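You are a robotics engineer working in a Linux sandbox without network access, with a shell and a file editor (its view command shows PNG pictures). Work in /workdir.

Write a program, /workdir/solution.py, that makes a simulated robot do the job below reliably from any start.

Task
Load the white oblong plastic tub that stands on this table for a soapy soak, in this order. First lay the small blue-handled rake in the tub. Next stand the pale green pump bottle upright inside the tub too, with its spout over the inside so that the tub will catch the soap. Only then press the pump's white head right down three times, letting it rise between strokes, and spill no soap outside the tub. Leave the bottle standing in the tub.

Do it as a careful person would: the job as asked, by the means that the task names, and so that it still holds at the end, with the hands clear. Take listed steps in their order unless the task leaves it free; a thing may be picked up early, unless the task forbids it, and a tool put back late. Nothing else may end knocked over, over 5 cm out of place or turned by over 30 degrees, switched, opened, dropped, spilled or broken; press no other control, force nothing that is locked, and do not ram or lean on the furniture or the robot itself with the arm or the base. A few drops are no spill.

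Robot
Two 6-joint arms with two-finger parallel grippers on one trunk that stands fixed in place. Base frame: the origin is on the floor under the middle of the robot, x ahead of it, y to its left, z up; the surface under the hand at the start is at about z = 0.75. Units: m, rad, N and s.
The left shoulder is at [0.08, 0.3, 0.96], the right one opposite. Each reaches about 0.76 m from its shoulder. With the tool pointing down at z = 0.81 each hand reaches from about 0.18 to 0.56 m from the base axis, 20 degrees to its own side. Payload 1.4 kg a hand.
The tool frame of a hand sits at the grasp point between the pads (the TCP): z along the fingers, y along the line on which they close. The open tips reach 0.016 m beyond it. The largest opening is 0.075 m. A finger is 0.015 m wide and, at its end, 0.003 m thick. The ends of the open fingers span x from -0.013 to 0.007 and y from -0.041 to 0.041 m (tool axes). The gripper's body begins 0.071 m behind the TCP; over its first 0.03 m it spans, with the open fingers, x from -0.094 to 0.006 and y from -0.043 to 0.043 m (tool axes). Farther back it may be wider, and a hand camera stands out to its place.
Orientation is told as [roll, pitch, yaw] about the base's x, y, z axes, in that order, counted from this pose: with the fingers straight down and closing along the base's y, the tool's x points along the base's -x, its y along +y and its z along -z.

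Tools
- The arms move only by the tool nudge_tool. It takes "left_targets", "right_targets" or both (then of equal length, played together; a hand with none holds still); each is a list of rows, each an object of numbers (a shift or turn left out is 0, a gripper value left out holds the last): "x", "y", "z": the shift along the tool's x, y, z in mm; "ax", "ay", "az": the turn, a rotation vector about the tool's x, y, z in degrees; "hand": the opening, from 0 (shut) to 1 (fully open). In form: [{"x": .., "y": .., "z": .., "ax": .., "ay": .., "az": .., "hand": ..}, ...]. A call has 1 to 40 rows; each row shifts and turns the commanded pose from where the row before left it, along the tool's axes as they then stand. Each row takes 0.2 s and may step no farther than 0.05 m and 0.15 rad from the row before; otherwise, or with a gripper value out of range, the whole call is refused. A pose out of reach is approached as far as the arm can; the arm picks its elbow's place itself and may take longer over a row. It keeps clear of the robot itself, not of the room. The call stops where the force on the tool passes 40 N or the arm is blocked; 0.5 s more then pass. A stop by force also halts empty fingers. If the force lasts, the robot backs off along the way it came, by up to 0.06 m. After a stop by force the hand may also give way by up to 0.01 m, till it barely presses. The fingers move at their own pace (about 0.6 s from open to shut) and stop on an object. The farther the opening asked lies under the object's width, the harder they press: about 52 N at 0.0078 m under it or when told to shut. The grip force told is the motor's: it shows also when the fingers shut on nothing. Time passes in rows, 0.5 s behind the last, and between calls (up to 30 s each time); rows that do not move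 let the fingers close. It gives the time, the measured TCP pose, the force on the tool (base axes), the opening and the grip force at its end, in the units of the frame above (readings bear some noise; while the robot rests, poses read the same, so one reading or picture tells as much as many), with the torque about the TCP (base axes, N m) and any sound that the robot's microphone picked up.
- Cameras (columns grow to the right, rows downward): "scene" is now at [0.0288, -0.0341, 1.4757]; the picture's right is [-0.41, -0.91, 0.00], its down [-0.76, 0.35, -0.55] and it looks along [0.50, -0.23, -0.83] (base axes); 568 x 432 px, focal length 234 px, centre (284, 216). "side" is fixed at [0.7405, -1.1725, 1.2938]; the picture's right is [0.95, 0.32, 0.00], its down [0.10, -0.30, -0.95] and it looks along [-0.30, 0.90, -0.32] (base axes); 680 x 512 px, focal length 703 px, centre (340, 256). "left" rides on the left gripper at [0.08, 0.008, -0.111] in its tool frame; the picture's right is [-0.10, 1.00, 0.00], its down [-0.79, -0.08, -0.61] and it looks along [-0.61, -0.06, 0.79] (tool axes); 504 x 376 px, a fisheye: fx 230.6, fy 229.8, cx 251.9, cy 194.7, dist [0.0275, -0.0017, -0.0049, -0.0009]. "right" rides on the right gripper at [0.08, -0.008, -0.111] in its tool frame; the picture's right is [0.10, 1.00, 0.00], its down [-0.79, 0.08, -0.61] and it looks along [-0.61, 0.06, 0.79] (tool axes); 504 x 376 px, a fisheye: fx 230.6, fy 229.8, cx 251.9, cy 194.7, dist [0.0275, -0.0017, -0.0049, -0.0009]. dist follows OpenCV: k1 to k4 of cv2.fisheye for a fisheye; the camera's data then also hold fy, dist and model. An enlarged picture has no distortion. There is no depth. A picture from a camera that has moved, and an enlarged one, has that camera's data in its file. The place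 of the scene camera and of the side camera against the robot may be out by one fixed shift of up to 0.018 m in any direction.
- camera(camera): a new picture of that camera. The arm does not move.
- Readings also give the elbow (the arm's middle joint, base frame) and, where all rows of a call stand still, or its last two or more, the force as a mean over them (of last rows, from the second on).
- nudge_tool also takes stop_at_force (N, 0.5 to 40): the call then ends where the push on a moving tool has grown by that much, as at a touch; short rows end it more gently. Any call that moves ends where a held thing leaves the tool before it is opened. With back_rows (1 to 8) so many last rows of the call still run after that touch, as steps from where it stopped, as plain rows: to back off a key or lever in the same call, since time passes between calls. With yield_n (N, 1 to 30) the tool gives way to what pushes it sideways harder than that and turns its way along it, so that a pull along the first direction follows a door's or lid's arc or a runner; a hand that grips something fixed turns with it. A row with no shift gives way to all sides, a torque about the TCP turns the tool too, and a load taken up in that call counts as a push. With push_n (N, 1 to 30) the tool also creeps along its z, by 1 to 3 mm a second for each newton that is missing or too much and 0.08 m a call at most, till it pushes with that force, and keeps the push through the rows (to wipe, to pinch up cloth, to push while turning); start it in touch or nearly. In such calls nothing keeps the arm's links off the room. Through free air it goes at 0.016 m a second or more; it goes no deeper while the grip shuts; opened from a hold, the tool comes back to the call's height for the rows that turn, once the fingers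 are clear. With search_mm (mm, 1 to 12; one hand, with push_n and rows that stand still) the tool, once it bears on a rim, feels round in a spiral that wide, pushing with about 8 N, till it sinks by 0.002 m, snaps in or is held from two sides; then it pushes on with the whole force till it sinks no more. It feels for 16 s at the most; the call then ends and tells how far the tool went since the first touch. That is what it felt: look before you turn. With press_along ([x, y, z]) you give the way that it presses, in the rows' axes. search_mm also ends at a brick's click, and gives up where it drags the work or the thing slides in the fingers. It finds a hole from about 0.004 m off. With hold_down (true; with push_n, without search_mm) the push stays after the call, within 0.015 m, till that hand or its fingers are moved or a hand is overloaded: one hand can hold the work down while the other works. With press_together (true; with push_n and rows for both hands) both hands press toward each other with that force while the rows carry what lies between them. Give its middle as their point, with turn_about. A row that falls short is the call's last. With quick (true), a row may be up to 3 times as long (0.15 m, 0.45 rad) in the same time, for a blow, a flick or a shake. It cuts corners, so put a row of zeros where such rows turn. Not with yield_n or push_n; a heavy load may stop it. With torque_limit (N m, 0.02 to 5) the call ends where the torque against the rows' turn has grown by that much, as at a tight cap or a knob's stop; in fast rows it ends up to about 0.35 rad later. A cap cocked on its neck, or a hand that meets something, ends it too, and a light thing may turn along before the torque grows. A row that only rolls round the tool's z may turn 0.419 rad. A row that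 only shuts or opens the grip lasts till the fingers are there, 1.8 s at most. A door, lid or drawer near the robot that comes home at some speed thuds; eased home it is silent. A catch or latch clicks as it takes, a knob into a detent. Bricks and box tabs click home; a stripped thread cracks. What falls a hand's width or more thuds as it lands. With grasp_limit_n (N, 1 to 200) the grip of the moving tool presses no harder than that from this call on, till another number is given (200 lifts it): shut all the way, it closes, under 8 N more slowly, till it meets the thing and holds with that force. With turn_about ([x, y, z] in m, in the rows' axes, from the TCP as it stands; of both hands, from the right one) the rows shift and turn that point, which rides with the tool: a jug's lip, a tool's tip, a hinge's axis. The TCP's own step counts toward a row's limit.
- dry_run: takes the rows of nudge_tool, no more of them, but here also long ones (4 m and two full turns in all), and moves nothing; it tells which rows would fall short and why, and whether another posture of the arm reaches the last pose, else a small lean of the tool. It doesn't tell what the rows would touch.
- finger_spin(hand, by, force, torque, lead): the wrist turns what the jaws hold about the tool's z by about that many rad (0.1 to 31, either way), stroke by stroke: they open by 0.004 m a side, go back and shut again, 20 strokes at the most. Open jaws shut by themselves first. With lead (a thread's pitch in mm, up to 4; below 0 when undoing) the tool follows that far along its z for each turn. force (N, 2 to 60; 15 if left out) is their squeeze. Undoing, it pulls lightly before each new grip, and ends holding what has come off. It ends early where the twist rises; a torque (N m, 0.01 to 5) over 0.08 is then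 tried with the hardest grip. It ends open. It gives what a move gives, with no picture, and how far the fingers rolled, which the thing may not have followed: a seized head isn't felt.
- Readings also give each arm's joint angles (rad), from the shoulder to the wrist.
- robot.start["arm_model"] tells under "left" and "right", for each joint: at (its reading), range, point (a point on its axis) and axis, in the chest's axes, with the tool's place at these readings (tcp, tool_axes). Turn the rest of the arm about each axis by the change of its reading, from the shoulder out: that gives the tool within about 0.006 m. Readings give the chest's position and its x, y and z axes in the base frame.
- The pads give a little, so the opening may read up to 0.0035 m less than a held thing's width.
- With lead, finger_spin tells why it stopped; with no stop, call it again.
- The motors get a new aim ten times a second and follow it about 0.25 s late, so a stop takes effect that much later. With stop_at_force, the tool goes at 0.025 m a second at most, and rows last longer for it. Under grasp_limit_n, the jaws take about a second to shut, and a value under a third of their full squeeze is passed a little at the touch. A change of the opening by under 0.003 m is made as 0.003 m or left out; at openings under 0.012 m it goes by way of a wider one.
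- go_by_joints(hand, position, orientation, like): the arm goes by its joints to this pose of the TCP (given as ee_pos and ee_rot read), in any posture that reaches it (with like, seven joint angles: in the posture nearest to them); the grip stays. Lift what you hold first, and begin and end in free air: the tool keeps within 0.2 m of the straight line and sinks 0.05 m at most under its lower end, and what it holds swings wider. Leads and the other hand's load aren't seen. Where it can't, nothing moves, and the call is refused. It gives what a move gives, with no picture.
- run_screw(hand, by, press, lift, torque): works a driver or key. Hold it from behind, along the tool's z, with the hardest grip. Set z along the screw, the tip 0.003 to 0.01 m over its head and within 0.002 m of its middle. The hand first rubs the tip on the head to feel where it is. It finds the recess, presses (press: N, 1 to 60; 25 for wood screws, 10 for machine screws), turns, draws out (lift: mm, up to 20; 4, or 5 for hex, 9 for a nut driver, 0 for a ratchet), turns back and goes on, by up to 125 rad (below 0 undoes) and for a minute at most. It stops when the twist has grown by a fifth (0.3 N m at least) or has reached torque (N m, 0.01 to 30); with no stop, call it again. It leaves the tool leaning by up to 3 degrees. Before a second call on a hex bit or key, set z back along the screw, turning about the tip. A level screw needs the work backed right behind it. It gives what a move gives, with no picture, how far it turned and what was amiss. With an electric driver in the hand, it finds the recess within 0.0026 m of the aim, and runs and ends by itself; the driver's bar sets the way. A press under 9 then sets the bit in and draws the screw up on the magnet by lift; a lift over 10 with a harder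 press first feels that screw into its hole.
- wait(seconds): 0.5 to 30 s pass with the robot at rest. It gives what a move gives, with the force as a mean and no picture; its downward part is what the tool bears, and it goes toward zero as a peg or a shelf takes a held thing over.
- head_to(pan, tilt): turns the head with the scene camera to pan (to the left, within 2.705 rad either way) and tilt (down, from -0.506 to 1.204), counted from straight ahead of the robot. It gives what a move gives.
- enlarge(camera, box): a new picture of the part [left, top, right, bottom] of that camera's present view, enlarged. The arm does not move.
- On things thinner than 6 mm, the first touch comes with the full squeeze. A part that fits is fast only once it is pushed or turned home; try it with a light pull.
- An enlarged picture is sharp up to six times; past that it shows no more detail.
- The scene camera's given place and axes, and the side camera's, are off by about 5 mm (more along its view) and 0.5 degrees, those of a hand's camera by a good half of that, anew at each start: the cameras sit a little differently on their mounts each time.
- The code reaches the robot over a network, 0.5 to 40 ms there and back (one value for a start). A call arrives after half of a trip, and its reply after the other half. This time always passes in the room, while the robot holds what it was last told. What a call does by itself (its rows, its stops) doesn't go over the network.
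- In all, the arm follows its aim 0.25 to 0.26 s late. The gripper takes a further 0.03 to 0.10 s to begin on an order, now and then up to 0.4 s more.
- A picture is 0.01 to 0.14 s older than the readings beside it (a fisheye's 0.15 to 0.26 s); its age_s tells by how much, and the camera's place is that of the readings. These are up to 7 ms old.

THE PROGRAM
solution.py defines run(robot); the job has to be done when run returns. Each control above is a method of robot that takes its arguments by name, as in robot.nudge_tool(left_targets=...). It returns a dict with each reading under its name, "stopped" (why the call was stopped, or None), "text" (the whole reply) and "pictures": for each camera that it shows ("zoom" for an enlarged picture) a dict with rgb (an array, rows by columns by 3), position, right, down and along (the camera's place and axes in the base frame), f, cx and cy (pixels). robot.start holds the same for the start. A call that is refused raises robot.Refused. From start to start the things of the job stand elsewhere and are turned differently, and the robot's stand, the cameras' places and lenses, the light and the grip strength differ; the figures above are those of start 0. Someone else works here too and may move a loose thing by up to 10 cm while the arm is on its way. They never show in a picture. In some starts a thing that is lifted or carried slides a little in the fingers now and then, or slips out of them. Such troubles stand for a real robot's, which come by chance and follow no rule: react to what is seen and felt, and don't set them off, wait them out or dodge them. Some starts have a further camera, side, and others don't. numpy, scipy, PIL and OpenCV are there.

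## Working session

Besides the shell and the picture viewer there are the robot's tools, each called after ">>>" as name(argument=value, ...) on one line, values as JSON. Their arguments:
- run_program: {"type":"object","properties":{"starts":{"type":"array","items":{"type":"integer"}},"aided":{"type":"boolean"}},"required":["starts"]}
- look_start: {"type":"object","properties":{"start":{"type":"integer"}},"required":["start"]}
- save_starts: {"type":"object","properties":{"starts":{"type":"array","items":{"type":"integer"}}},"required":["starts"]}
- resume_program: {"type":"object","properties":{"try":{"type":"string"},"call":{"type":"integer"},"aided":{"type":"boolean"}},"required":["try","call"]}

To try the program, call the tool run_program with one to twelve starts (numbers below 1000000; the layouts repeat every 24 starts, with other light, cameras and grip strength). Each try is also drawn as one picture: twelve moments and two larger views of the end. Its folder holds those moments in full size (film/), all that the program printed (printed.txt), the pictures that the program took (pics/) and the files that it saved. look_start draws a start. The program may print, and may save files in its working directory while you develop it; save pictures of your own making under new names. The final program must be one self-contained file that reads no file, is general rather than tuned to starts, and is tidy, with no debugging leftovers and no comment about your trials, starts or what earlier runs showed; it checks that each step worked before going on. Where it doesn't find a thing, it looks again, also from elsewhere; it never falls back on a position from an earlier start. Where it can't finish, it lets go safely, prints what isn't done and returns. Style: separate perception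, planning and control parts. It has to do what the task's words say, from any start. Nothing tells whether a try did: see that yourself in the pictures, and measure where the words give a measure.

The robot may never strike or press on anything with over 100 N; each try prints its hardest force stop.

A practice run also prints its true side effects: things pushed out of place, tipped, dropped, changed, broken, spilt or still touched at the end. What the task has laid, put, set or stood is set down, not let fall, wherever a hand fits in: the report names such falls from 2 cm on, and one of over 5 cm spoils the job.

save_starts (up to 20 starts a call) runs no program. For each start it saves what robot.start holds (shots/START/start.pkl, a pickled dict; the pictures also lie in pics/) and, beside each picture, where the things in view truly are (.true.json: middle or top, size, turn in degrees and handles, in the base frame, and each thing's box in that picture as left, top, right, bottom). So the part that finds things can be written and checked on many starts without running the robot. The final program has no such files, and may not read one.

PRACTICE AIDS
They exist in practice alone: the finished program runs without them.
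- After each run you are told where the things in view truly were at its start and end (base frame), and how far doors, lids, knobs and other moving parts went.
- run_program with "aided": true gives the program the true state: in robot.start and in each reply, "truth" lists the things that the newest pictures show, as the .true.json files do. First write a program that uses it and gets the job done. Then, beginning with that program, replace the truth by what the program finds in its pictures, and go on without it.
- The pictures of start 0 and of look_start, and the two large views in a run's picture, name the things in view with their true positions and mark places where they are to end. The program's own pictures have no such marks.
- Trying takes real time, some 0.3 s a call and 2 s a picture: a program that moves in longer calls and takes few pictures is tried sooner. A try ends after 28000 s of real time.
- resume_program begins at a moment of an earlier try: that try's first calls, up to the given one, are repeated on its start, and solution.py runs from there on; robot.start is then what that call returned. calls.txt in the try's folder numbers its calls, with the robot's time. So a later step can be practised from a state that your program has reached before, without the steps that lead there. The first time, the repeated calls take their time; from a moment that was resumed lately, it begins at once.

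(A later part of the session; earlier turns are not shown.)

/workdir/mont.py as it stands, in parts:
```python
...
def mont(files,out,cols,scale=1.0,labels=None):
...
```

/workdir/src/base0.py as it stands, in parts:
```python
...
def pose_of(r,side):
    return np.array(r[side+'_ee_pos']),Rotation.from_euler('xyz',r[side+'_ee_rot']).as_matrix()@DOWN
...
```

View /workdir/v/a.png

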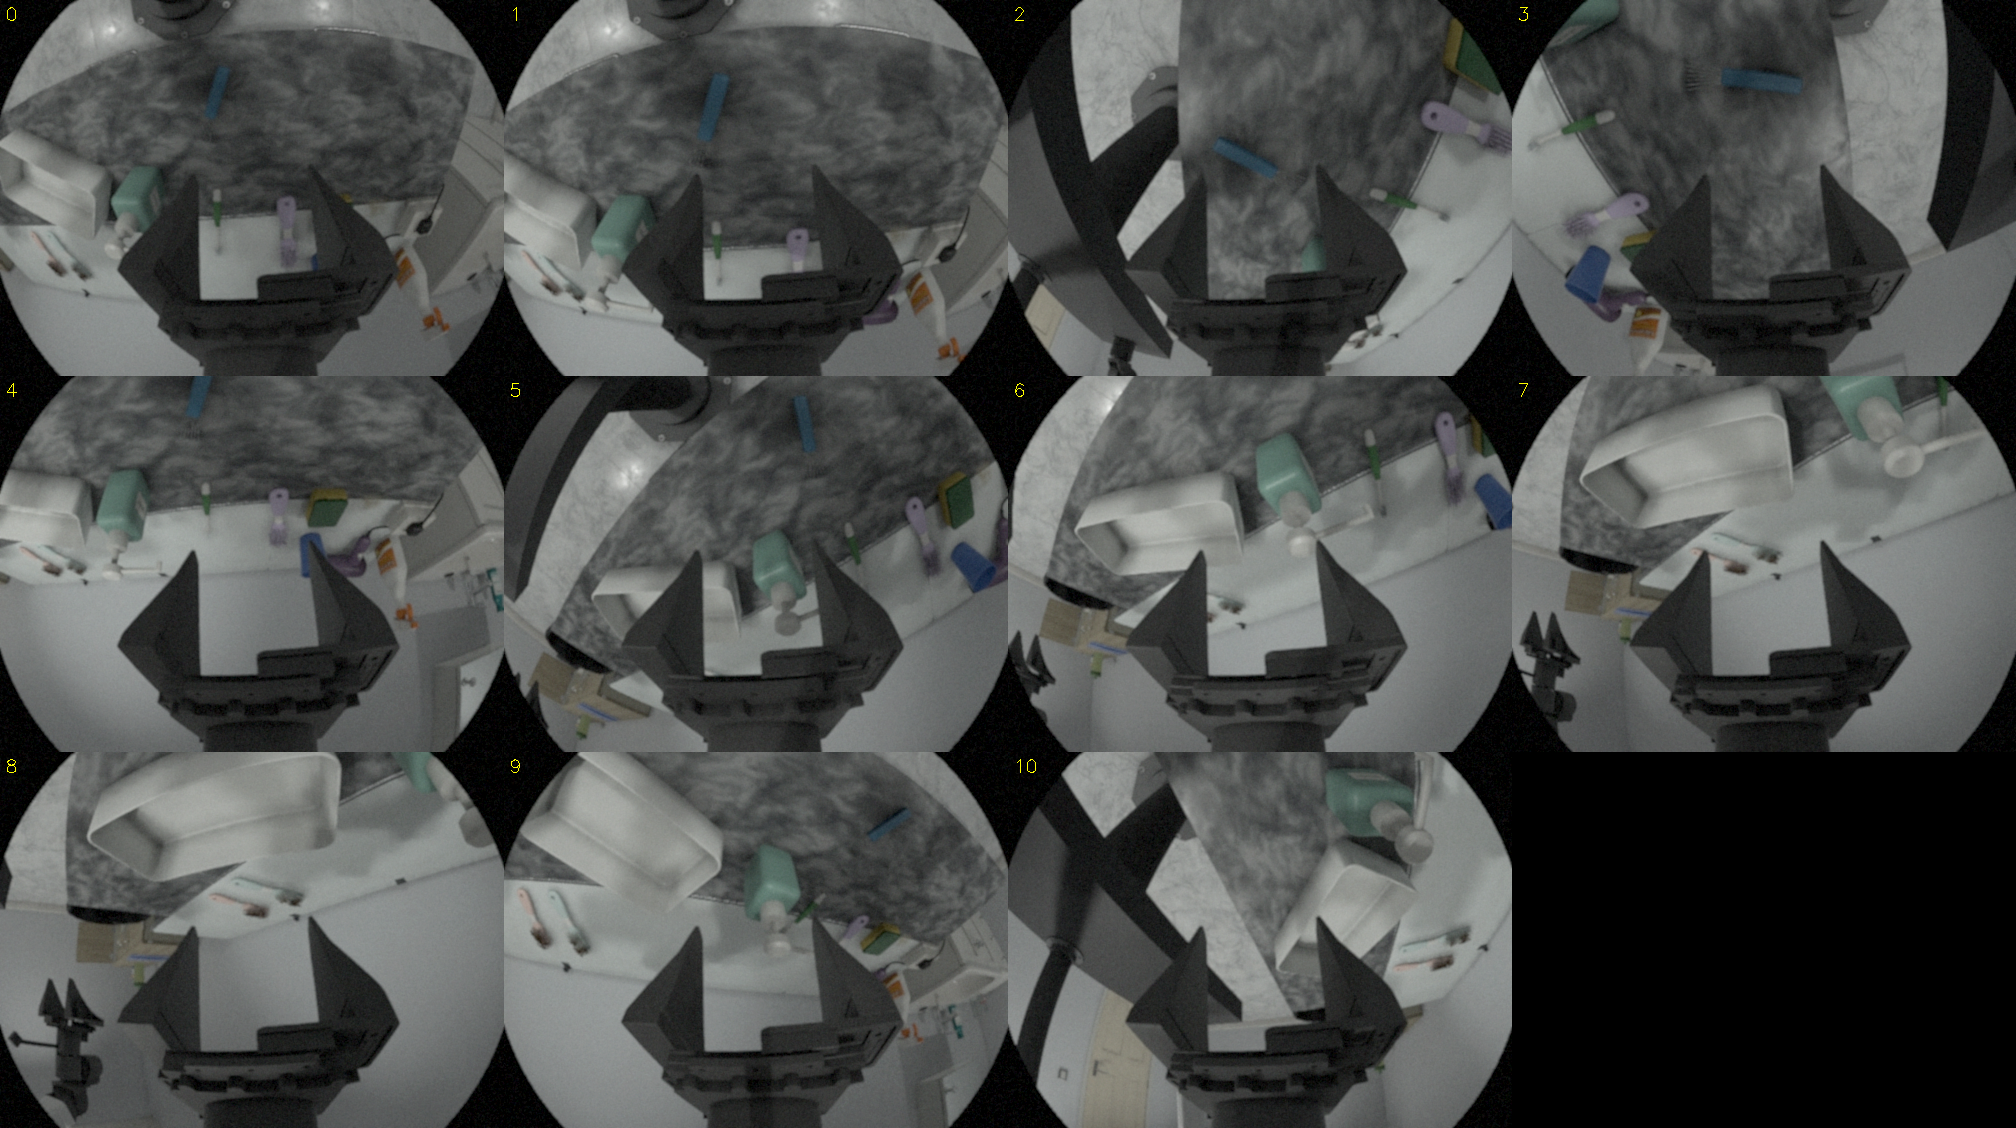

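View /workdir/v/b.png

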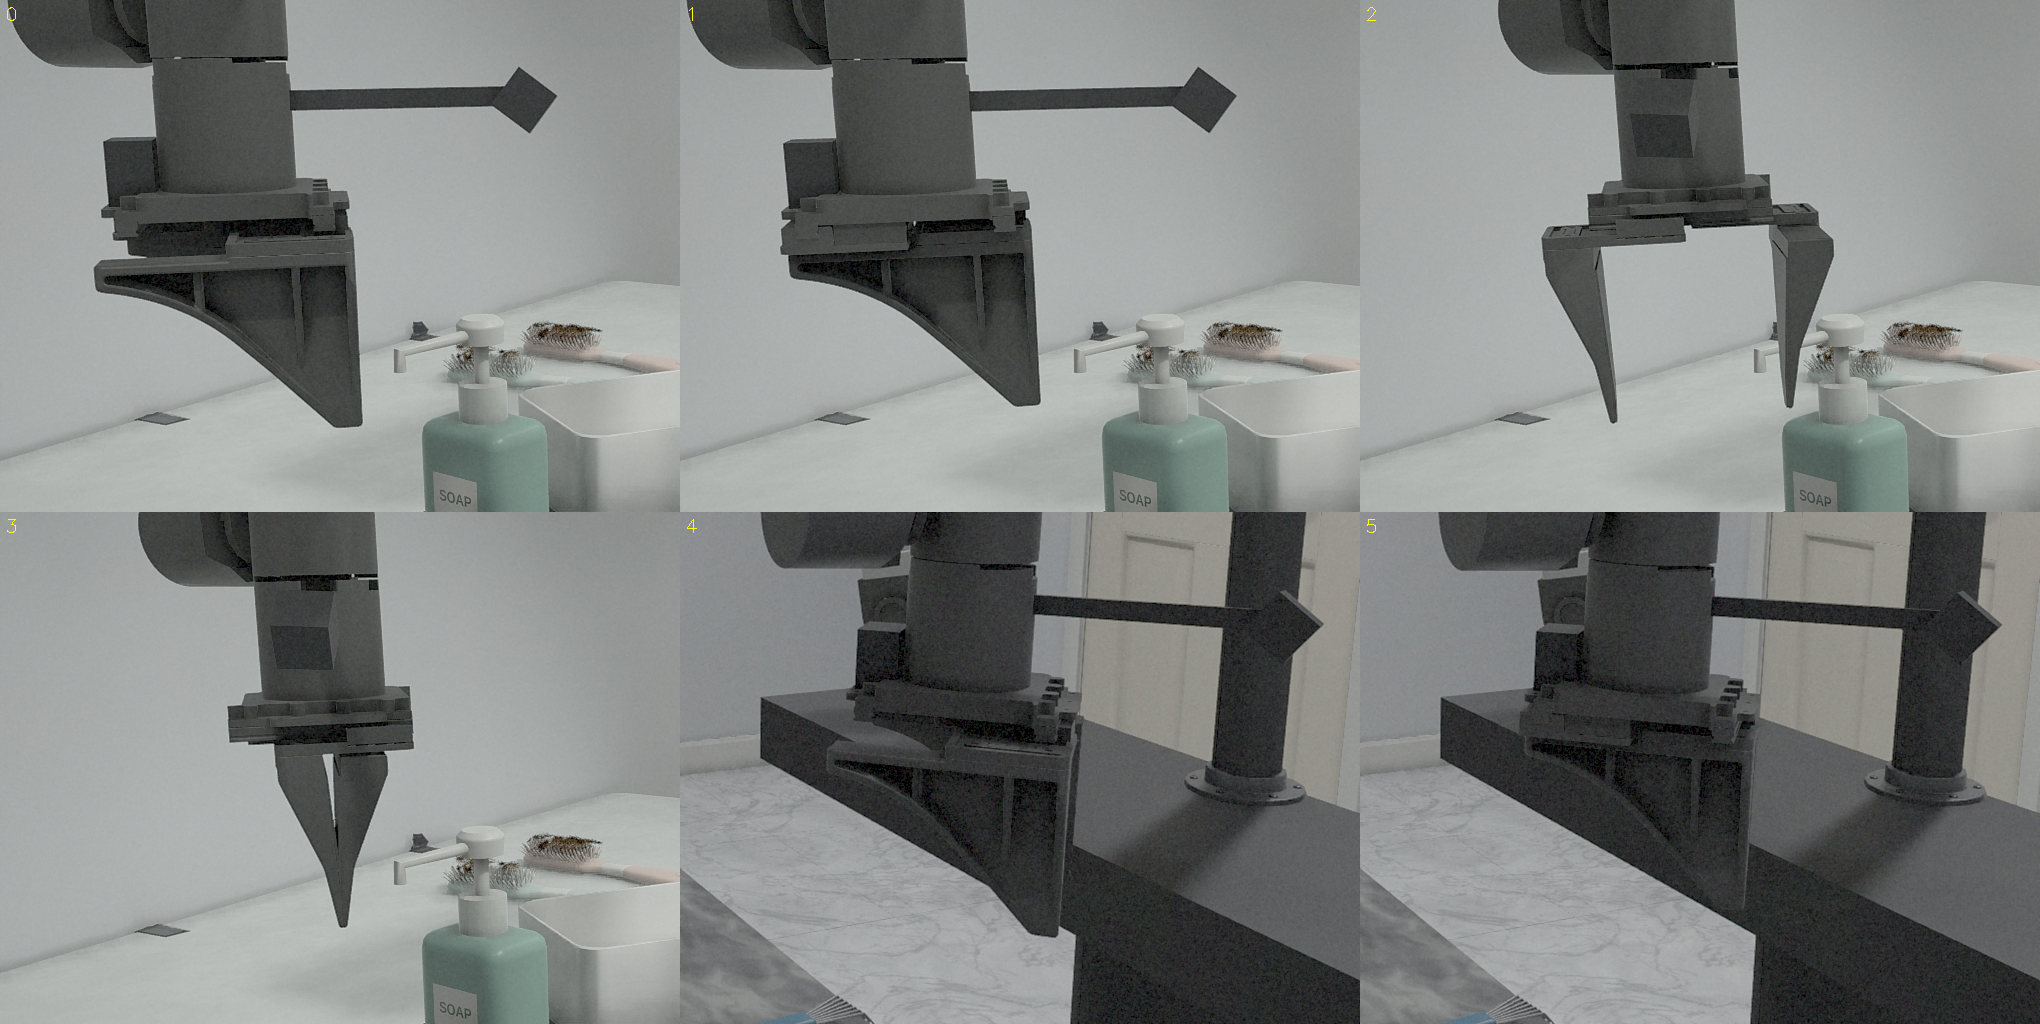

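```bash
cd /workdir; cat > src/cam0.py <<'E'
import numpy as np, cv2
from scipy.spatial.transform import Rotation
from scipy.optimize import least_squares
TABLE_Z=0.75
class View:
    def __init__(s,pic):
        s.rgb=np.asarray(pic['rgb']);s.pos=np.array(pic['position'],float)
        u,_,vt=np.linalg.svd(np.array([pic['right'],pic['down'],pic['along']],float).T);s.rot=u@vt
        s.f=np.array([pic['f'],pic.get('fy',pic['f'])]);s.c=np.array([pic['cx'],pic['cy']])-0.5
        s.dist=np.array(pic['dist']) if pic.get('model')=='fisheye' else None
    def moved(s,pos,rot):
        import copy;v=copy.copy(s);v.pos=pos;v.rot=rot;return v
    def project(s,X):
        d=(np.asarray(X)-s.pos)@s.rot
        if s.dist is None: return d[...,:2]/np.maximum(d[...,2:],1e-6)*s.f+s.c
        r=np.maximum(np.hypot(d[...,0],d[...,1]),1e-9);t=np.arctan2(r,d[...,2]);t=np.minimum(t,1.45);t2=t*t;k=s.dist
        td=t*(1+t2*(k[0]+t2*(k[1]+t2*(k[2]+t2*k[3]))))
        return d[...,:2]*(td/r)[...,None]*s.f+s.c
    def rays(s,uv):
        m=(np.asarray(uv,float)-s.c)/s.f
        if s.dist is None: d=np.concatenate([m,np.ones_like(m[...,:1])],-1)
        else:
            td=np.maximum(np.linalg.norm(m,axis=-1),1e-9);t=td.copy();k=s.dist
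            for _ in range(5): t2=t*t;t=td/(1+t2*(k[0]+t2*(k[1]+t2*(k[2]+t2*k[3]))))
            d=np.concatenate([m*(np.sin(t)/td)[...,None],np.cos(t)[...,None]],-1)
        return d@s.rot.T
    def on_plane(s,uv,z):
        d=s.rays(uv);return s.pos+d*((z-s.pos[2])/np.minimum(d[...,2],-1e-3))[...,None]
E
cat > an1.py <<'E'
import sys;sys.path.insert(0,'src')
from cam0 import *;from base0 import *;from tools import *
RES=0.0015
xs=np.arange(0.18,0.66,RES);ys=np.arange(-0.55,0.6,RES)
G=np.stack([*np.meshgrid(xs,ys,indexing='ij'),np.full((len(xs),len(ys)),0.75)],-1)
def ortho(v,hand=False):
    uv=v.project(G).astype(np.float32);g=v.rgb.astype(np.float32).mean(2)
    ok=np.ones(g.shape,np.float32)
    if hand:
        H,W=g.shape;yy,xx=np.mgrid[:H,:W];ok[np.hypot(xx-252,yy-195)>245]=0
        cv2.fillPoly(ok,[np.array([[200,160],[206,295],[308,295],[300,155],[320,155],[410,260],[350,376],[160,376],[105,268],[185,165]])],0)
    o=cv2.remap(g,uv[...,0],uv[...,1],cv2.INTER_LINEAR);m=cv2.remap(ok,uv[...,0],uv[...,1],cv2.INTER_LINEAR)>0.99
    return o,m
def hp(o,m):
    l=np.log(o+5);w=m.astype(np.float32)
    return (cv2.GaussianBlur(l*w,(0,0),1.0)/(cv2.GaussianBlur(w,(0,0),1.0)+1e-3)-cv2.GaussianBlur(l*w,(0,0),6)/(cv2.GaussianBlur(w,(0,0),6)+1e-3))*w
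def register(M,mm,v0):
    v=v0
    for it,S in enumerate((36,10,4,3)):
        o,m=ortho(v,True);h=hp(o,m);P=13;A=[];B=[]
        for i in range(P,len(xs)-P,14):
            for j in range(P,len(ys)-P,14):
                if not m[i-P:i+P+1,j-P:j+P+1].all():continue
                if np.linalg.norm(G[i,j]-v.pos)>0.5:continue
                t=h[i-P:i+P+1,j-P:j+P+1]
                if np.abs(t).max()>0.45 or t.std()<0.025: continue
                i0,j0=max(0,i-P-S),max(0,j-P-S)
                r=cv2.matchTemplate(M[i0:i+P+S+1,j0:j+P+S+1],t,cv2.TM_CCOEFF_NORMED)
                a,b=np.unravel_index(r.argmax(),r.shape)
                if r[a,b]<0.6 or a in(0,r.shape[0]-1) or b in(0,r.shape[1]-1):continue
                da=0.5*(r[a-1,b]-r[a+1,b])/(r[a-1,b]-2*r[a,b]+r[a+1,b]);db=0.5*(r[a,b-1]-r[a,b+1])/(r[a,b-1]-2*r[a,b]+r[a,b+1])
                A.append(G[i,j]);B.append([xs[0]+(i0+a+da+P)*RES,ys[0]+(j0+b+db+P)*RES,0.75])
        if len(A)<8: return None,len(A),0
        A=np.array(A);B=np.array(B);uv=v.project(A)
        def mk(x): return v.moved(v.pos+x[:3],Rotation.from_rotvec(x[3:]).as_matrix()@v.rot)
        x=np.zeros(6)
        if it==0: x[:3]=np.median(B-A,0)
        for sc in((6,2) if it==0 else (1,)):
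            x=least_squares(lambda x:(mk(x).project(B)-uv).ravel(),x,loss='cauchy',f_scale=sc).x
        v=mk(x);e=np.linalg.norm(v.project(B)-uv,axis=1)
    return v,(e<1).sum(),np.median(e)
if __name__=='__main__':
  out={}
  for st in (1,5,8):
    L=pickle.load(open(f'runs/005_start{st}/log.pkl','rb'))
    os_=[ortho(View(l['pic'])) for l in L if l['tag'] in('mapL','mapR')]
    o=np.where(os_[0][1]&(G[...,1]>0.03),os_[0][0],os_[1][0]);mm=np.where(os_[0][1]&(G[...,1]>0.03),True,os_[1][1])
    M=hp(o,mm);cv2.imwrite(f'v/map{st}.png',gam(np.clip(o,0,255)))
    for l in L:
        if l['tag'] in('pose','start'):
            v0=View(l['pic']);v,n,e=register(M,mm,v0);h=l['cam']
            p,R=pose_of(l['read'],h)
            if v is None: print(st,h,'fail',n);continue
            dR=v.rot@v0.rot.T;pt=v.pos+dR@(p-v0.pos)
            out.setdefault(st,[]).append((h,l['read'],pt,dR@R,n))
            print(st,h[0],p.round(2),np.round(np.delete(l['read'][h+'_joint angles'],2),1),'dTCP',((pt-p)*1000).round(1),'rot',np.degrees(Rotation.from_matrix(dR).as_rotvec()).round(1),'tool',np.degrees(R.T@Rotation.from_matrix(dR).as_rotvec()).round(1),n,round(e,2))
  pickle.dump(out,open('an1.pkl','wb'))
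E
time python3 an1.py
```

```text
1 l [0.4  0.3  0.89] [-0.   0.5  1.6  1.   1.6 -0. ] dTCP [-19.5  12.8   0.1] rot [0.5 1.  1.4] tool [-0.5  1.  -1.4] 188 0.25
1 r [ 0.4  -0.3   0.88] [-0.   0.5  1.6  1.   1.6 -0. ] dTCP [-11.8  16.5  -1.1] rot [ 0.8 -1.6  4. ] tool [-0.8 -1.7 -4. ] 92 0.32
1 l [0.36 0.25 0.97] [0.1 0.3 1.5 1.3 1.6 0.1] dTCP [-19.6  15.4  -0.2] rot [0.7 0.3 1.5] tool [-0.7  0.3 -1.5] 246 0.25
1 l [0.36 0.25 0.89] [0.1 0.3 1.8 1.  1.6 0.1] dTCP [-19.2  14.1   2.9] rot [0.8 0.8 1.4] tool [-0.8  0.8 -1.4] 200 0.27
1 l [0.36 0.25 0.88] [ 0.3  0.3  1.9  0.9  1.6 -1.1] dTCP [-16.6  18.6   0. ] rot [0.5 1.1 2.3] tool [ 1.   0.7 -2.3] 130 0.27
1 l [0.36 0.25 0.88] [0.  0.2 2.  0.9 1.6 1.4] dTCP [-16.7  10.   -0.8] rot [0.9 1.1 0.3] tool [-1.2 -0.6 -0.3] 128 0.41
1 l [0.36 0.25 0.97] [ 0.2 -0.2  2.1  0.7  1.7  0.2] dTCP [-20.7  14.5  -5.6] rot [0.1 0.8 2. ] tool [-1.2  0.8 -1.6] 193 0.29
1 l [0.36 0.1  0.97] [ 0.6  0.5  1.2  1.4  1.6 -0. ] dTCP [-13.8  19.   -3.7] rot [1.  0.2 1.9] tool [-0.7  0.7 -1.9] 221 0.26
1 l [0.42 0.05 0.97] [ 0.6  0.5  1.3  1.   1.6 -0. ] dTCP [-18.2  20.5  -6.3] rot [1.6 1.5 1.6] tool [-1.   2.2 -1.3] 125 0.28
1 l [ 0.45 -0.05  0.98] [0.7 0.6 1.1 0.8 1.6 0. ] dTCP [-60.   55.1 -14.8] rot [-5.9 -9.   1.9] tool [ -2.1 -10.7  -0.8] 21 0.72
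1 l [ 0.42 -0.1   0.98] [0.8 0.5 1.4 0.5 1.6 0. ] dTCP [-43.6  62.1 -28.9] rot [-7.8 -5.6  2. ] tool [-0.4 -9.5 -2.4] 2 1.48
1 l [ 0.4  -0.    0.98] [0.7 0.7 0.8 1.5 1.8 1.1] dTCP [-18.4  15.2  -6.8] rot [ 1.7 -0.1  0.6] tool [-1.7 -0.8 -0.1] 158 0.35
1 l [0.36 0.05 0.98] [ 0.7  0.4  1.3  1.3  1.3 -1.1] dTCP [-14.8  19.8  -4.6] rot [1.5 0.8 2.1] tool [ 0.4  1.2 -2.4] 94 0.29
1 r [ 0.36 -0.25  0.97] [0.1 0.3 1.6 1.3 1.6 0.1] dTCP [-11.4  14.3  -1.7] rot [ 1.  -1.5  3.9] tool [-1.  -1.5 -3.9] 141 0.24
1 r [ 0.36 -0.25  0.9 ] [0.1 0.3 1.8 1.1 1.6 0.1] dTCP [-11.1  15.9   0.2] rot [ 0.8 -1.3  4. ] tool [-0.8 -1.3 -4. ] 150 0.23
1 r [ 0.36 -0.25  0.9 ] [ 0.3  0.2  1.9  1.   1.6 -1.1] dTCP [-9.7 20.2  0.1] rot [ 0.7 -1.2  3.6] tool [ 1.  -0.9 -3.6] 58 0.25
1 r [ 0.36 -0.25  0.9 ] [0.  0.2 1.9 1.  1.6 1.4] dTCP [-10.5  21.6   0.5] rot [-0.2  0.5  4.7] tool [ 0.6 -0.1 -4.6] 31 0.66
1 r [ 0.36 -0.25  0.97] [ 0.2 -0.2  2.1  0.7  1.7  0.2] dTCP [-13.7  14.    0.8] rot [-0.8 -1.2  3.6] tool [-1.4 -1.3 -3.4] 91 0.35
1 r [ 0.36 -0.1   0.97] [ 0.6  0.5  1.2  1.4  1.6 -0. ] dTCP [-10.3  15.8  -1.2] rot [ 1.2 -1.2  3.7] tool [-0.4 -1.7 -3.7] 104 0.48
1 r [ 0.42 -0.05  0.98] [0.6 0.5 1.3 1.  1.6 0. ] dTCP [-14.3  14.4   0.7] rot [-0.3 -1.1  3.9] tool [-0.7 -0.7 -3.9] 103 0.24
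1 r [0.45 0.05 0.98] [0.7 0.6 1.1 0.9 1.6 0. ] dTCP [-19.4  11.9  -1.2] rot [-0.7 -1.7  3.6] tool [-0.6 -0.9 -3.9] 121 0.23
1 r [0.42 0.1  0.97] [0.8 0.5 1.4 0.5 1.6 0. ] dTCP [-18.2  11.1  -4.3] rot [-1.7 -1.4  3.3] tool [-0.8  0.3 -3.9] 137 0.23
1 r [0.4  0.   0.98] [0.7 0.7 0.8 1.5 1.8 1.1] dTCP [-19.8  17.6  -1. ] rot [ 0.3 -0.3  4.5] tool [-1.7 -0.1 -4.2] 157 0.24
1 r [ 0.36 -0.05  0.98] [ 0.7  0.4  1.3  1.3  1.3 -1.1] dTCP [-14.3  21.3  -0.2] rot [ 0.7 -2.5  3.7] tool [ 1.4 -0.1 -4.2] 103 0.15
5 l [0.4  0.3  0.89] [-0.   0.5  1.6  1.   1.6 -0. ] dTCP [ 2.4 11.6  2.1] rot [ 0.5  2.3 -1.9] tool [-0.5  2.3  1.9] 218 0.21
5 r [ 0.4  -0.3   0.88] [-0.   0.5  1.6  1.   1.6 -0. ] dTCP [-5.7  6.3  1.4] rot [ 1.4 -0.9 -5.9] tool [-1.4 -1.   5.9] 115 0.36
5 l [0.36 0.25 0.97] [0.1 0.3 1.5 1.3 1.6 0.1] dTCP [ 1.5 14.2  2.5] rot [ 0.9  1.7 -1.7] tool [-0.9  1.7  1.8] 279 0.19
5 l [0.36 0.25 0.88] [0.1 0.3 1.8 1.  1.6 0.1] dTCP [ 0.8 13.9  3. ] rot [ 1.   2.3 -1.8] tool [-1.   2.3  1.8] 240 0.19
5 l [0.36 0.25 0.88] [ 0.3  0.3  1.9  1.   1.6 -1.1] dTCP [ 0.8 16.   0.8] rot [ 1.1  2.2 -0.9] tool [1.9 1.5 0.9] 136 0.24
5 l [0.36 0.25 0.88] [0.  0.2 2.  0.9 1.6 1.4] dTCP [ 1.  12.  -0.2] rot [ 0.5  2.6 -2.9] tool [-2.6 -0.1  2.9] 143 0.32
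5 l [0.36 0.25 0.97] [ 0.2 -0.2  2.1  0.7  1.7  0.2] dTCP [-0.1 13.2 -4.5] rot [ 1.4  2.6 -0.6] tool [-0.8  2.6  1.4] 221 0.25
5 l [0.36 0.1  0.97] [ 0.6  0.5  1.2  1.4  1.6 -0. ] dTCP [ 2.4 17.6 -0.5] rot [ 1.8  1.  -1.2] tool [-0.9  1.9  1.2] 225 0.19
5 l [0.42 0.05 0.98] [0.6 0.5 1.3 1.  1.6 0. ] dTCP [ 1.  16.6 -4.3] rot [ 2.9  2.1 -1.7] tool [-0.5  3.3  2. ] 123 0.24
5 l [ 0.45 -0.05  0.98] [0.7 0.6 1.1 0.8 1.6 0. ] dTCP [-1.6 19.  -8.7] rot [ 3.2  1.6 -1.5] tool [-0.3  3.3  2.1] 77 0.17
5 l [ 0.42 -0.1   0.97] [0.8 0.5 1.4 0.5 1.6 0. ] dTCP [18.6 39.1 -7.9] rot [-2.3  5.3 -0.8] tool [ 4.4  2.1 -3.2] 4 1.2
5 l [ 0.4  -0.    0.98] [0.7 0.7 0.8 1.5 1.8 1.1] dTCP [-1.5 14.4 -4.5] rot [ 2.9  1.5 -2.8] tool [-2.3  0.3  3.6] 188 0.2
5 l [0.36 0.05 0.98] [ 0.7  0.4  1.3  1.3  1.3 -1.1] dTCP [ 1.7 14.7 -3.2] rot [ 2.2  1.3 -1.5] tool [2.1 1.9 0.9] 98 0.24
5 r [ 0.36 -0.25  0.97] [0.1 0.3 1.5 1.3 1.6 0.1] dTCP [-5.3  6.   0.9] rot [ 1.4 -1.1 -6. ] tool [-1.4 -1.1  6.1] 179 0.21
5 r [ 0.36 -0.25  0.9 ] [0.1 0.3 1.8 1.1 1.6 0.1] dTCP [-6.2  6.6  3.1] rot [ 1.4 -0.6 -5.9] tool [-1.3 -0.6  5.9] 181 0.29
5 r [ 0.36 -0.25  0.9 ] [ 0.3  0.2  1.9  1.   1.6 -1.1] dTCP [-4.8  9.1  2.4] rot [ 1.3  0.4 -6.8] tool [-0.6 -1.3  6.8] 52 0.4
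5 r [ 0.36 -0.25  0.9 ] [0.  0.2 1.9 1.  1.6 1.4] dTCP [-4.8  4.8  3.6] rot [ 1.8  0.3 -5.3] tool [-0.1  1.9  5.3] 50 0.4
5 r [ 0.36 -0.25  0.97] [ 0.2 -0.2  2.1  0.7  1.7  0.2] dTCP [-8.1  4.8  2.1] rot [ 4.1 -0.6 -5. ] tool [-0.6 -0.6  6.5] 82 0.37
5 r [ 0.36 -0.1   0.97] [ 0.6  0.5  1.2  1.4  1.6 -0. ] dTCP [-2.5  7.7  0.1] rot [ 1.3 -0.8 -6.1] tool [-0.5 -1.4  6.1] 156 0.28
5 r [ 0.42 -0.05  0.98] [0.6 0.5 1.3 1.  1.6 0. ] dTCP [-5.6  4.4  1.2] rot [ 1.8  1.5 -5.1] tool [-0.2  0.2  5.6] 127 0.25
5 r [0.45 0.05 0.98] [0.7 0.6 1.1 0.8 1.6 0. ] dTCP [-4.9  3.   1.2] rot [ 2.4  1.8 -4.5] tool [ 0.1 -0.3  5.4] 108 0.2
5 r [0.42 0.1  0.97] [0.8 0.5 1.4 0.5 1.6 0. ] dTCP [-3.4  2.3 -1.2] rot [ 2.1  3.  -3.7] tool [0.1 0.5 5.2] 131 0.25
5 r [0.4  0.   0.98] [0.7 0.7 0.8 1.5 1.8 1.1] dTCP [-3.   9.1  1.4] rot [ 1.9 -0.4 -4.6] tool [-0.5  0.4  4.9] 186 0.33
5 r [ 0.36 -0.05  0.98] [ 0.7  0.4  1.3  1.3  1.3 -1.1] dTCP [-6.5 11.3  2.9] rot [ 0.7  1.1 -5.8] tool [ 0.8 -0.9  5.8] 119 0.2
8 l [0.4  0.3  0.88] [ 0.   0.5  1.6  1.   1.6 -0. ] dTCP [-6.6 -9.3  2. ] rot [ 1.9 -1.4 -4. ] tool [-1.9 -1.4  4. ] 227 0.23
8 r [ 0.4  -0.3   0.88] [ 0.   0.5  1.6  1.   1.6 -0. ] dTCP [-0.7 -7.  -5.7] rot [ 1.   2.1 -4.6] tool [-1.   2.1  4.6] 94 0.29
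8 l [0.36 0.25 0.97] [0.1 0.3 1.5 1.3 1.6 0.1] dTCP [-6.5 -7.6  1.9] rot [ 1.9 -1.9 -3.7] tool [-1.9 -1.9  3.7] 240 0.18
8 l [0.36 0.25 0.88] [0.1 0.3 1.8 1.  1.6 0.1] dTCP [-6.3 -8.   2.7] rot [ 1.9 -1.6 -3.8] tool [-1.8 -1.6  3.8] 225 0.19
8 l [0.36 0.25 0.88] [ 0.3  0.3  1.9  1.   1.6 -1.1] dTCP [-2.4 -8.6  4.1] rot [ 1.6 -1.8 -3.6] tool [-2.1  1.3  3.6] 132 0.29
8 l [0.36 0.25 0.88] [0.  0.2 2.  0.9 1.6 1.4] dTCP [ -6.2 -11.5   1.9] rot [ 1.8 -1.2 -4.4] tool [ 0.8 -2.   4.4] 164 0.2
8 l [0.36 0.25 0.97] [ 0.2 -0.2  2.2  0.7  1.7  0.2] dTCP [-9.1 -9.4  3.4] rot [ 3.2 -1.4 -1.4] tool [-1.8 -1.4  2.9] 259 0.19
8 l [0.36 0.1  0.97] [ 0.6  0.5  1.2  1.4  1.6 -0. ] dTCP [-4.2 -8.6  0. ] rot [ 1.3 -2.6 -3.2] tool [-2.5 -1.4  3.2] 209 0.21
8 l [0.42 0.05 0.98] [0.6 0.5 1.3 1.  1.6 0. ] dTCP [-6.9 -7.6  1.7] rot [ 2.4 -2.6 -2.9] tool [-2.  -0.8  4. ] 125 0.3
8 l [ 0.45 -0.05  0.98] [0.7 0.6 1.1 0.9 1.6 0. ] dTCP [-6.3 -9.   2.2] rot [ 3.  -3.  -1.9] tool [-2.4 -0.3  4. ] 46 0.34
8 l [ 0.42 -0.1   0.97] [0.8 0.5 1.4 0.5 1.6 0. ] dTCP [-8.  -7.4 -3.5] rot [ 2.9 -3.5 -1.2] tool [-2.4 -0.4  4.1] 60 0.3
8 l [0.4  0.   0.98] [0.7 0.7 0.8 1.5 1.8 1.1] dTCP [ -9.  -15.4   0. ] rot [ 2.4 -2.  -3.7] tool [-0.2 -2.7  4. ] 202 0.23
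8 l [0.36 0.05 0.98] [ 0.7  0.4  1.3  1.3  1.3 -1.1] dTCP [-2.8 -9.   2. ] rot [ 0.7 -3.4 -3.1] tool [-2.2  1.4  3.9] 59 0.49
8 r [ 0.36 -0.25  0.97] [0.1 0.3 1.5 1.3 1.6 0.1] dTCP [  0.8 -10.5  -5.9] rot [ 0.7  2.2 -4.7] tool [-0.6  2.2  4.7] 108 0.29
8 r [ 0.36 -0.25  0.9 ] [0.1 0.3 1.8 1.  1.6 0.1] dTCP [-0.1 -9.8 -4. ] rot [ 0.6  2.4 -4.7] tool [-0.6  2.4  4.7] 99 0.28
8 r [ 0.36 -0.25  0.9 ] [ 0.3  0.3  1.9  1.   1.6 -1.1] dTCP [-7.1 -9.4 -7.2] rot [ 0.4  2.  -5.1] tool [-2.  -0.1  5.1] 86 0.33
8 r [ 0.36 -0.25  0.9 ] [0.  0.2 1.9 1.  1.6 1.4] dTCP [ -1.3 -15.1  -2.8] rot [ 2.4  2.7 -3.8] tool [2.2 2.9 3.8] 44 0.54
8 r [ 0.36 -0.25  0.97] [ 0.2 -0.2  2.1  0.7  1.7  0.2] dTCP [  0.8 -11.4  -9.8] rot [ 3.2  2.7 -4.1] tool [-0.3  2.8  5.2] 150 0.25
8 r [ 0.36 -0.1   0.97] [ 0.6  0.5  1.2  1.4  1.6 -0. ] dTCP [  0.7 -14.7  -5.8] rot [-0.5  1.5 -5.3] tool [-0.4  1.6  5.3] 144 0.28
8 r [ 0.42 -0.05  0.98] [0.6 0.5 1.3 1.  1.6 0. ] dTCP [ -2.3 -14.3  -9.7] rot [ 0.1  3.4 -4.2] tool [-0.3  2.8  4.6] 116 0.24
8 r [0.45 0.05 0.98] [0.7 0.6 1.1 0.9 1.6 0. ] dTCP [ -0.5 -14.6 -10.9] rot [ 0.1  3.9 -3.5] tool [-0.2  2.9  4.3] 167 0.19
8 r [0.42 0.1  0.98] [0.8 0.5 1.4 0.5 1.6 0. ] dTCP [  2.3 -18.1 -18.7] rot [-1.1  5.2 -3.2] tool [0.1 4.4 4.4] 163 0.2
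8 r [0.4  0.   0.98] [0.7 0.7 0.8 1.5 1.8 1.1] dTCP [  1.3 -14.7  -8.2] rot [-0.2  1.9 -3.4] tool [1.8 1.6 3. ] 204 0.25
8 r [ 0.36 -0.05  0.98] [ 0.7  0.4  1.3  1.3  1.3 -1.1] dTCP [ -6.5 -12.8  -6.8] rot [-1.7  3.5 -4.8] tool [-2.2  0.8  5.7] 92 0.23
real	0m31.808s
user	0m30.732s
sys	0m0.963s
```

```bash
cd /workdir; python3 - <<'E'
import sys;sys.path.insert(0,'src')
from cam0 import *;from base0 import *;from tools import *
ims=[]
for s in range(12):
  for h in ('left','right'):
    d=pickle.load(open(f'shots/{s}/start.pkl','rb'));im=gam(d['pictures'][h]['rgb'][150:330,160:350,::-1],0.5).copy()
    v=View(d['pictures'][h]);p,R=pose_of(d,h)
    im=cv2.resize(im,None,fx=1.7,fy=1.7,interpolation=cv2.INTER_CUBIC)
    for X in ([0.007,0.0375,0.016],[0.007,-0.0375,0.016],[0.006,0.04,-0.052],[0.006,-0.04,-0.052],[0,0,0]):
        u=(v.project(p+R@np.array(X))-[160,150]+0.5)*1.7;cv2.circle(im,tuple(u.astype(int)),2,(0,0,255),-1)
    ims.append(im)
mont(ims,'v/a.png',6)
# colours
for s in range(0,40,4):
    d=pickle.load(open(f'shots/{s}/start.pkl','rb'));T={t['name']:t for t in json.load(open(f'shots/{s}/pics/000_scene.true.json'))['things']}
    for cam in ('scene','left'):
        v=View(d['pictures'][cam]);im=cv2.GaussianBlur(v.rgb.astype(np.float32),(0,0),0.8)+1
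        ok=im.mean(2)>25;g=np.median((im/im[...,1:2])[ok],0);im/=g
        out=[]
        for n,f in(('refill pump bottle',lambda c:c[...,1]-c[...,0]),('brush-cleaning rake',lambda c:c[...,2]-c[...,0]),('plastic cup',lambda c:c[...,2]-c[...,0]),('old toothbrush',lambda c:c[...,1]-c[...,0]),('mint hairbrush',lambda c:c[...,1]-c[...,0])):
            Tn={t['name']:t for t in json.load(open(f'shots/{s}/pics/000_{cam}.true.json'))['things']}
            if n not in Tn or 'box' not in Tn[n]: out.append('-');continue
            l,t,r,b=Tn[n]['box'];c=im[max(t-3,0):b+3,max(l-3,0):r+3].reshape(-1,3);k=f(c);c=c[k>0.6*k.max()];m=np.median(c,0)
            out.append(f"{n[:6]} {m.round().astype(int)} gr {np.log(m[1]/m[0]):.2f} bg {np.log(m[2]/m[1]):.2f}")
        print(s,cam,g.round(2),' | '.join(out))
E
```

```text
0 scene [0.94 1.   1.02] refill [71 91 82] gr 0.25 bg -0.11 | brush- [23 37 47] gr 0.49 bg 0.24 | plasti [24 36 60] gr 0.40 bg 0.52 | old to [36 56 37] gr 0.42 bg -0.41 | mint h [103 111 106] gr 0.08 bg -0.05
0 left [0.91 1.   1.04] refill [72 92 82] gr 0.25 bg -0.12 | brush- [25 40 51] gr 0.48 bg 0.24 | - | - | mint h [85 91 87] gr 0.07 bg -0.04
4 scene [0.92 1.   1.01] refill [52 70 65] gr 0.29 bg -0.08 | brush- [35 55 70] gr 0.44 bg 0.24 | plasti [15 20 33] gr 0.33 bg 0.48 | old to [25 37 27] gr 0.38 bg -0.31 | mint h [68 74 72] gr 0.09 bg -0.03
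4 left [0.95 1.   0.96] refill [46 62 58] gr 0.31 bg -0.08 | brush- [35 55 70] gr 0.46 bg 0.24 | - | old to [24 39 24] gr 0.47 bg -0.48 | mint h [53 57 56] gr 0.07 bg -0.01
8 scene [0.93 1.   1.01] refill [72 92 82] gr 0.25 bg -0.12 | brush- [45 71 89] gr 0.46 bg 0.22 | plasti [27 39 63] gr 0.37 bg 0.49 | old to [44 61 43] gr 0.35 bg -0.36 | mint h [140 149 142] gr 0.07 bg -0.05
8 left [0.95 1.   1.03] refill [56 73 65] gr 0.27 bg -0.12 | brush- [35 58 73] gr 0.50 bg 0.22 | - | old to [27 37 26] gr 0.32 bg -0.34 | mint h [64 67 62] gr 0.05 bg -0.08
12 scene [0.96 1.   0.97] refill [49 66 61] gr 0.29 bg -0.08 | brush- [39 60 75] gr 0.42 bg 0.22 | plasti [20 27 44] gr 0.31 bg 0.48 | old to [40 51 49] gr 0.25 bg -0.05 | mint h [88 96 96] gr 0.09 bg -0.01
12 left [0.96 1.   0.94] refill [65 86 80] gr 0.27 bg -0.08 | brush- [45 71 92] gr 0.46 bg 0.25 | plasti [19 26 42] gr 0.30 bg 0.49 | old to [15 23 16] gr 0.39 bg -0.36 | mint h [80 87 87] gr 0.09 bg 0.00
16 scene [0.94 1.   1.02] refill [58 79 72] gr 0.30 bg -0.09 | brush- [24 39 49] gr 0.49 bg 0.23 | plasti [22 31 50] gr 0.32 bg 0.49 | old to [34 50 36] gr 0.40 bg -0.33 | mint h [115 123 122] gr 0.07 bg -0.02
16 left [0.97 1.   1.  ] refill [47 64 59] gr 0.30 bg -0.08 | brush- [23 38 49] gr 0.51 bg 0.26 | - | - | mint h [70 76 75] gr 0.08 bg -0.01
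20 scene [0.97 1.   1.  ] refill [53 70 64] gr 0.28 bg -0.09 | brush- [27 44 57] gr 0.51 bg 0.26 | plasti [16 22 37] gr 0.33 bg 0.51 | old to [30 45 30] gr 0.40 bg -0.41 | mint h [71 77 76] gr 0.07 bg -0.02
20 left [0.95 1.   1.02] refill [58 76 70] gr 0.28 bg -0.09 | brush- [34 56 71] gr 0.50 bg 0.25 | - | old to [38 58 38] gr 0.43 bg -0.44 | mint h [62 66 65] gr 0.06 bg -0.02
24 scene [0.97 1.   0.99] refill [60 79 72] gr 0.27 bg -0.10 | brush- [22 37 47] gr 0.52 bg 0.24 | plasti [23 33 55] gr 0.36 bg 0.53 | old to [33 48 33] gr 0.40 bg -0.38 | mint h [ 93 101  99] gr 0.08 bg -0.02
24 left [0.95 1.   0.99] refill [68 89 81] gr 0.26 bg -0.09 | brush- [27 43 54] gr 0.46 bg 0.25 | - | - | mint h [70 76 73] gr 0.08 bg -0.03
28 scene [0.88 1.   1.02] refill [58 77 70] gr 0.28 bg -0.10 | brush- [35 56 72] gr 0.47 bg 0.24 | plasti [13 20 33] gr 0.40 bg 0.49 | old to [28 43 28] gr 0.44 bg -0.42 | mint h [72 79 76] gr 0.08 bg -0.03
28 left [0.94 1.   0.99] refill [68 89 80] gr 0.27 bg -0.10 | brush- [49 75 95] gr 0.43 bg 0.24 | - | old to [39 58 38] gr 0.40 bg -0.43 | mint h [145 148 146] gr 0.03 bg -0.02
32 scene [0.97 1.   1.02] refill [60 79 72] gr 0.27 bg -0.09 | brush- [39 63 80] gr 0.48 bg 0.24 | plasti [22 33 54] gr 0.37 bg 0.51 | old to [38 56 39] gr 0.38 bg -0.37 | mint h [119 128 126] gr 0.07 bg -0.02
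32 left [0.98 1.   0.98] refill [62 81 74] gr 0.27 bg -0.08 | brush- [39 64 81] gr 0.48 bg 0.24 | - | old to [36 53 36] gr 0.39 bg -0.40 | mint h [71 75 74] gr 0.06 bg -0.02
36 scene [0.94 1.   1.03] refill [43 58 52] gr 0.30 bg -0.11 | brush- [37 60 76] gr 0.47 bg 0.23 | plasti [18 26 43] gr 0.37 bg 0.49 | old to [19 26 19] gr 0.31 bg -0.34 | mint h [103 111 102] gr 0.07 bg -0.08
36 left [0.91 1.   1.08] refill [50 65 58] gr 0.26 bg -0.11 | brush- [41 65 81] gr 0.46 bg 0.22 | plasti [19 27 45] gr 0.36 bg 0.52 | old to [16 24 17] gr 0.42 bg -0.36 | mint h [74 78 71] gr 0.05 bg -0.10
```

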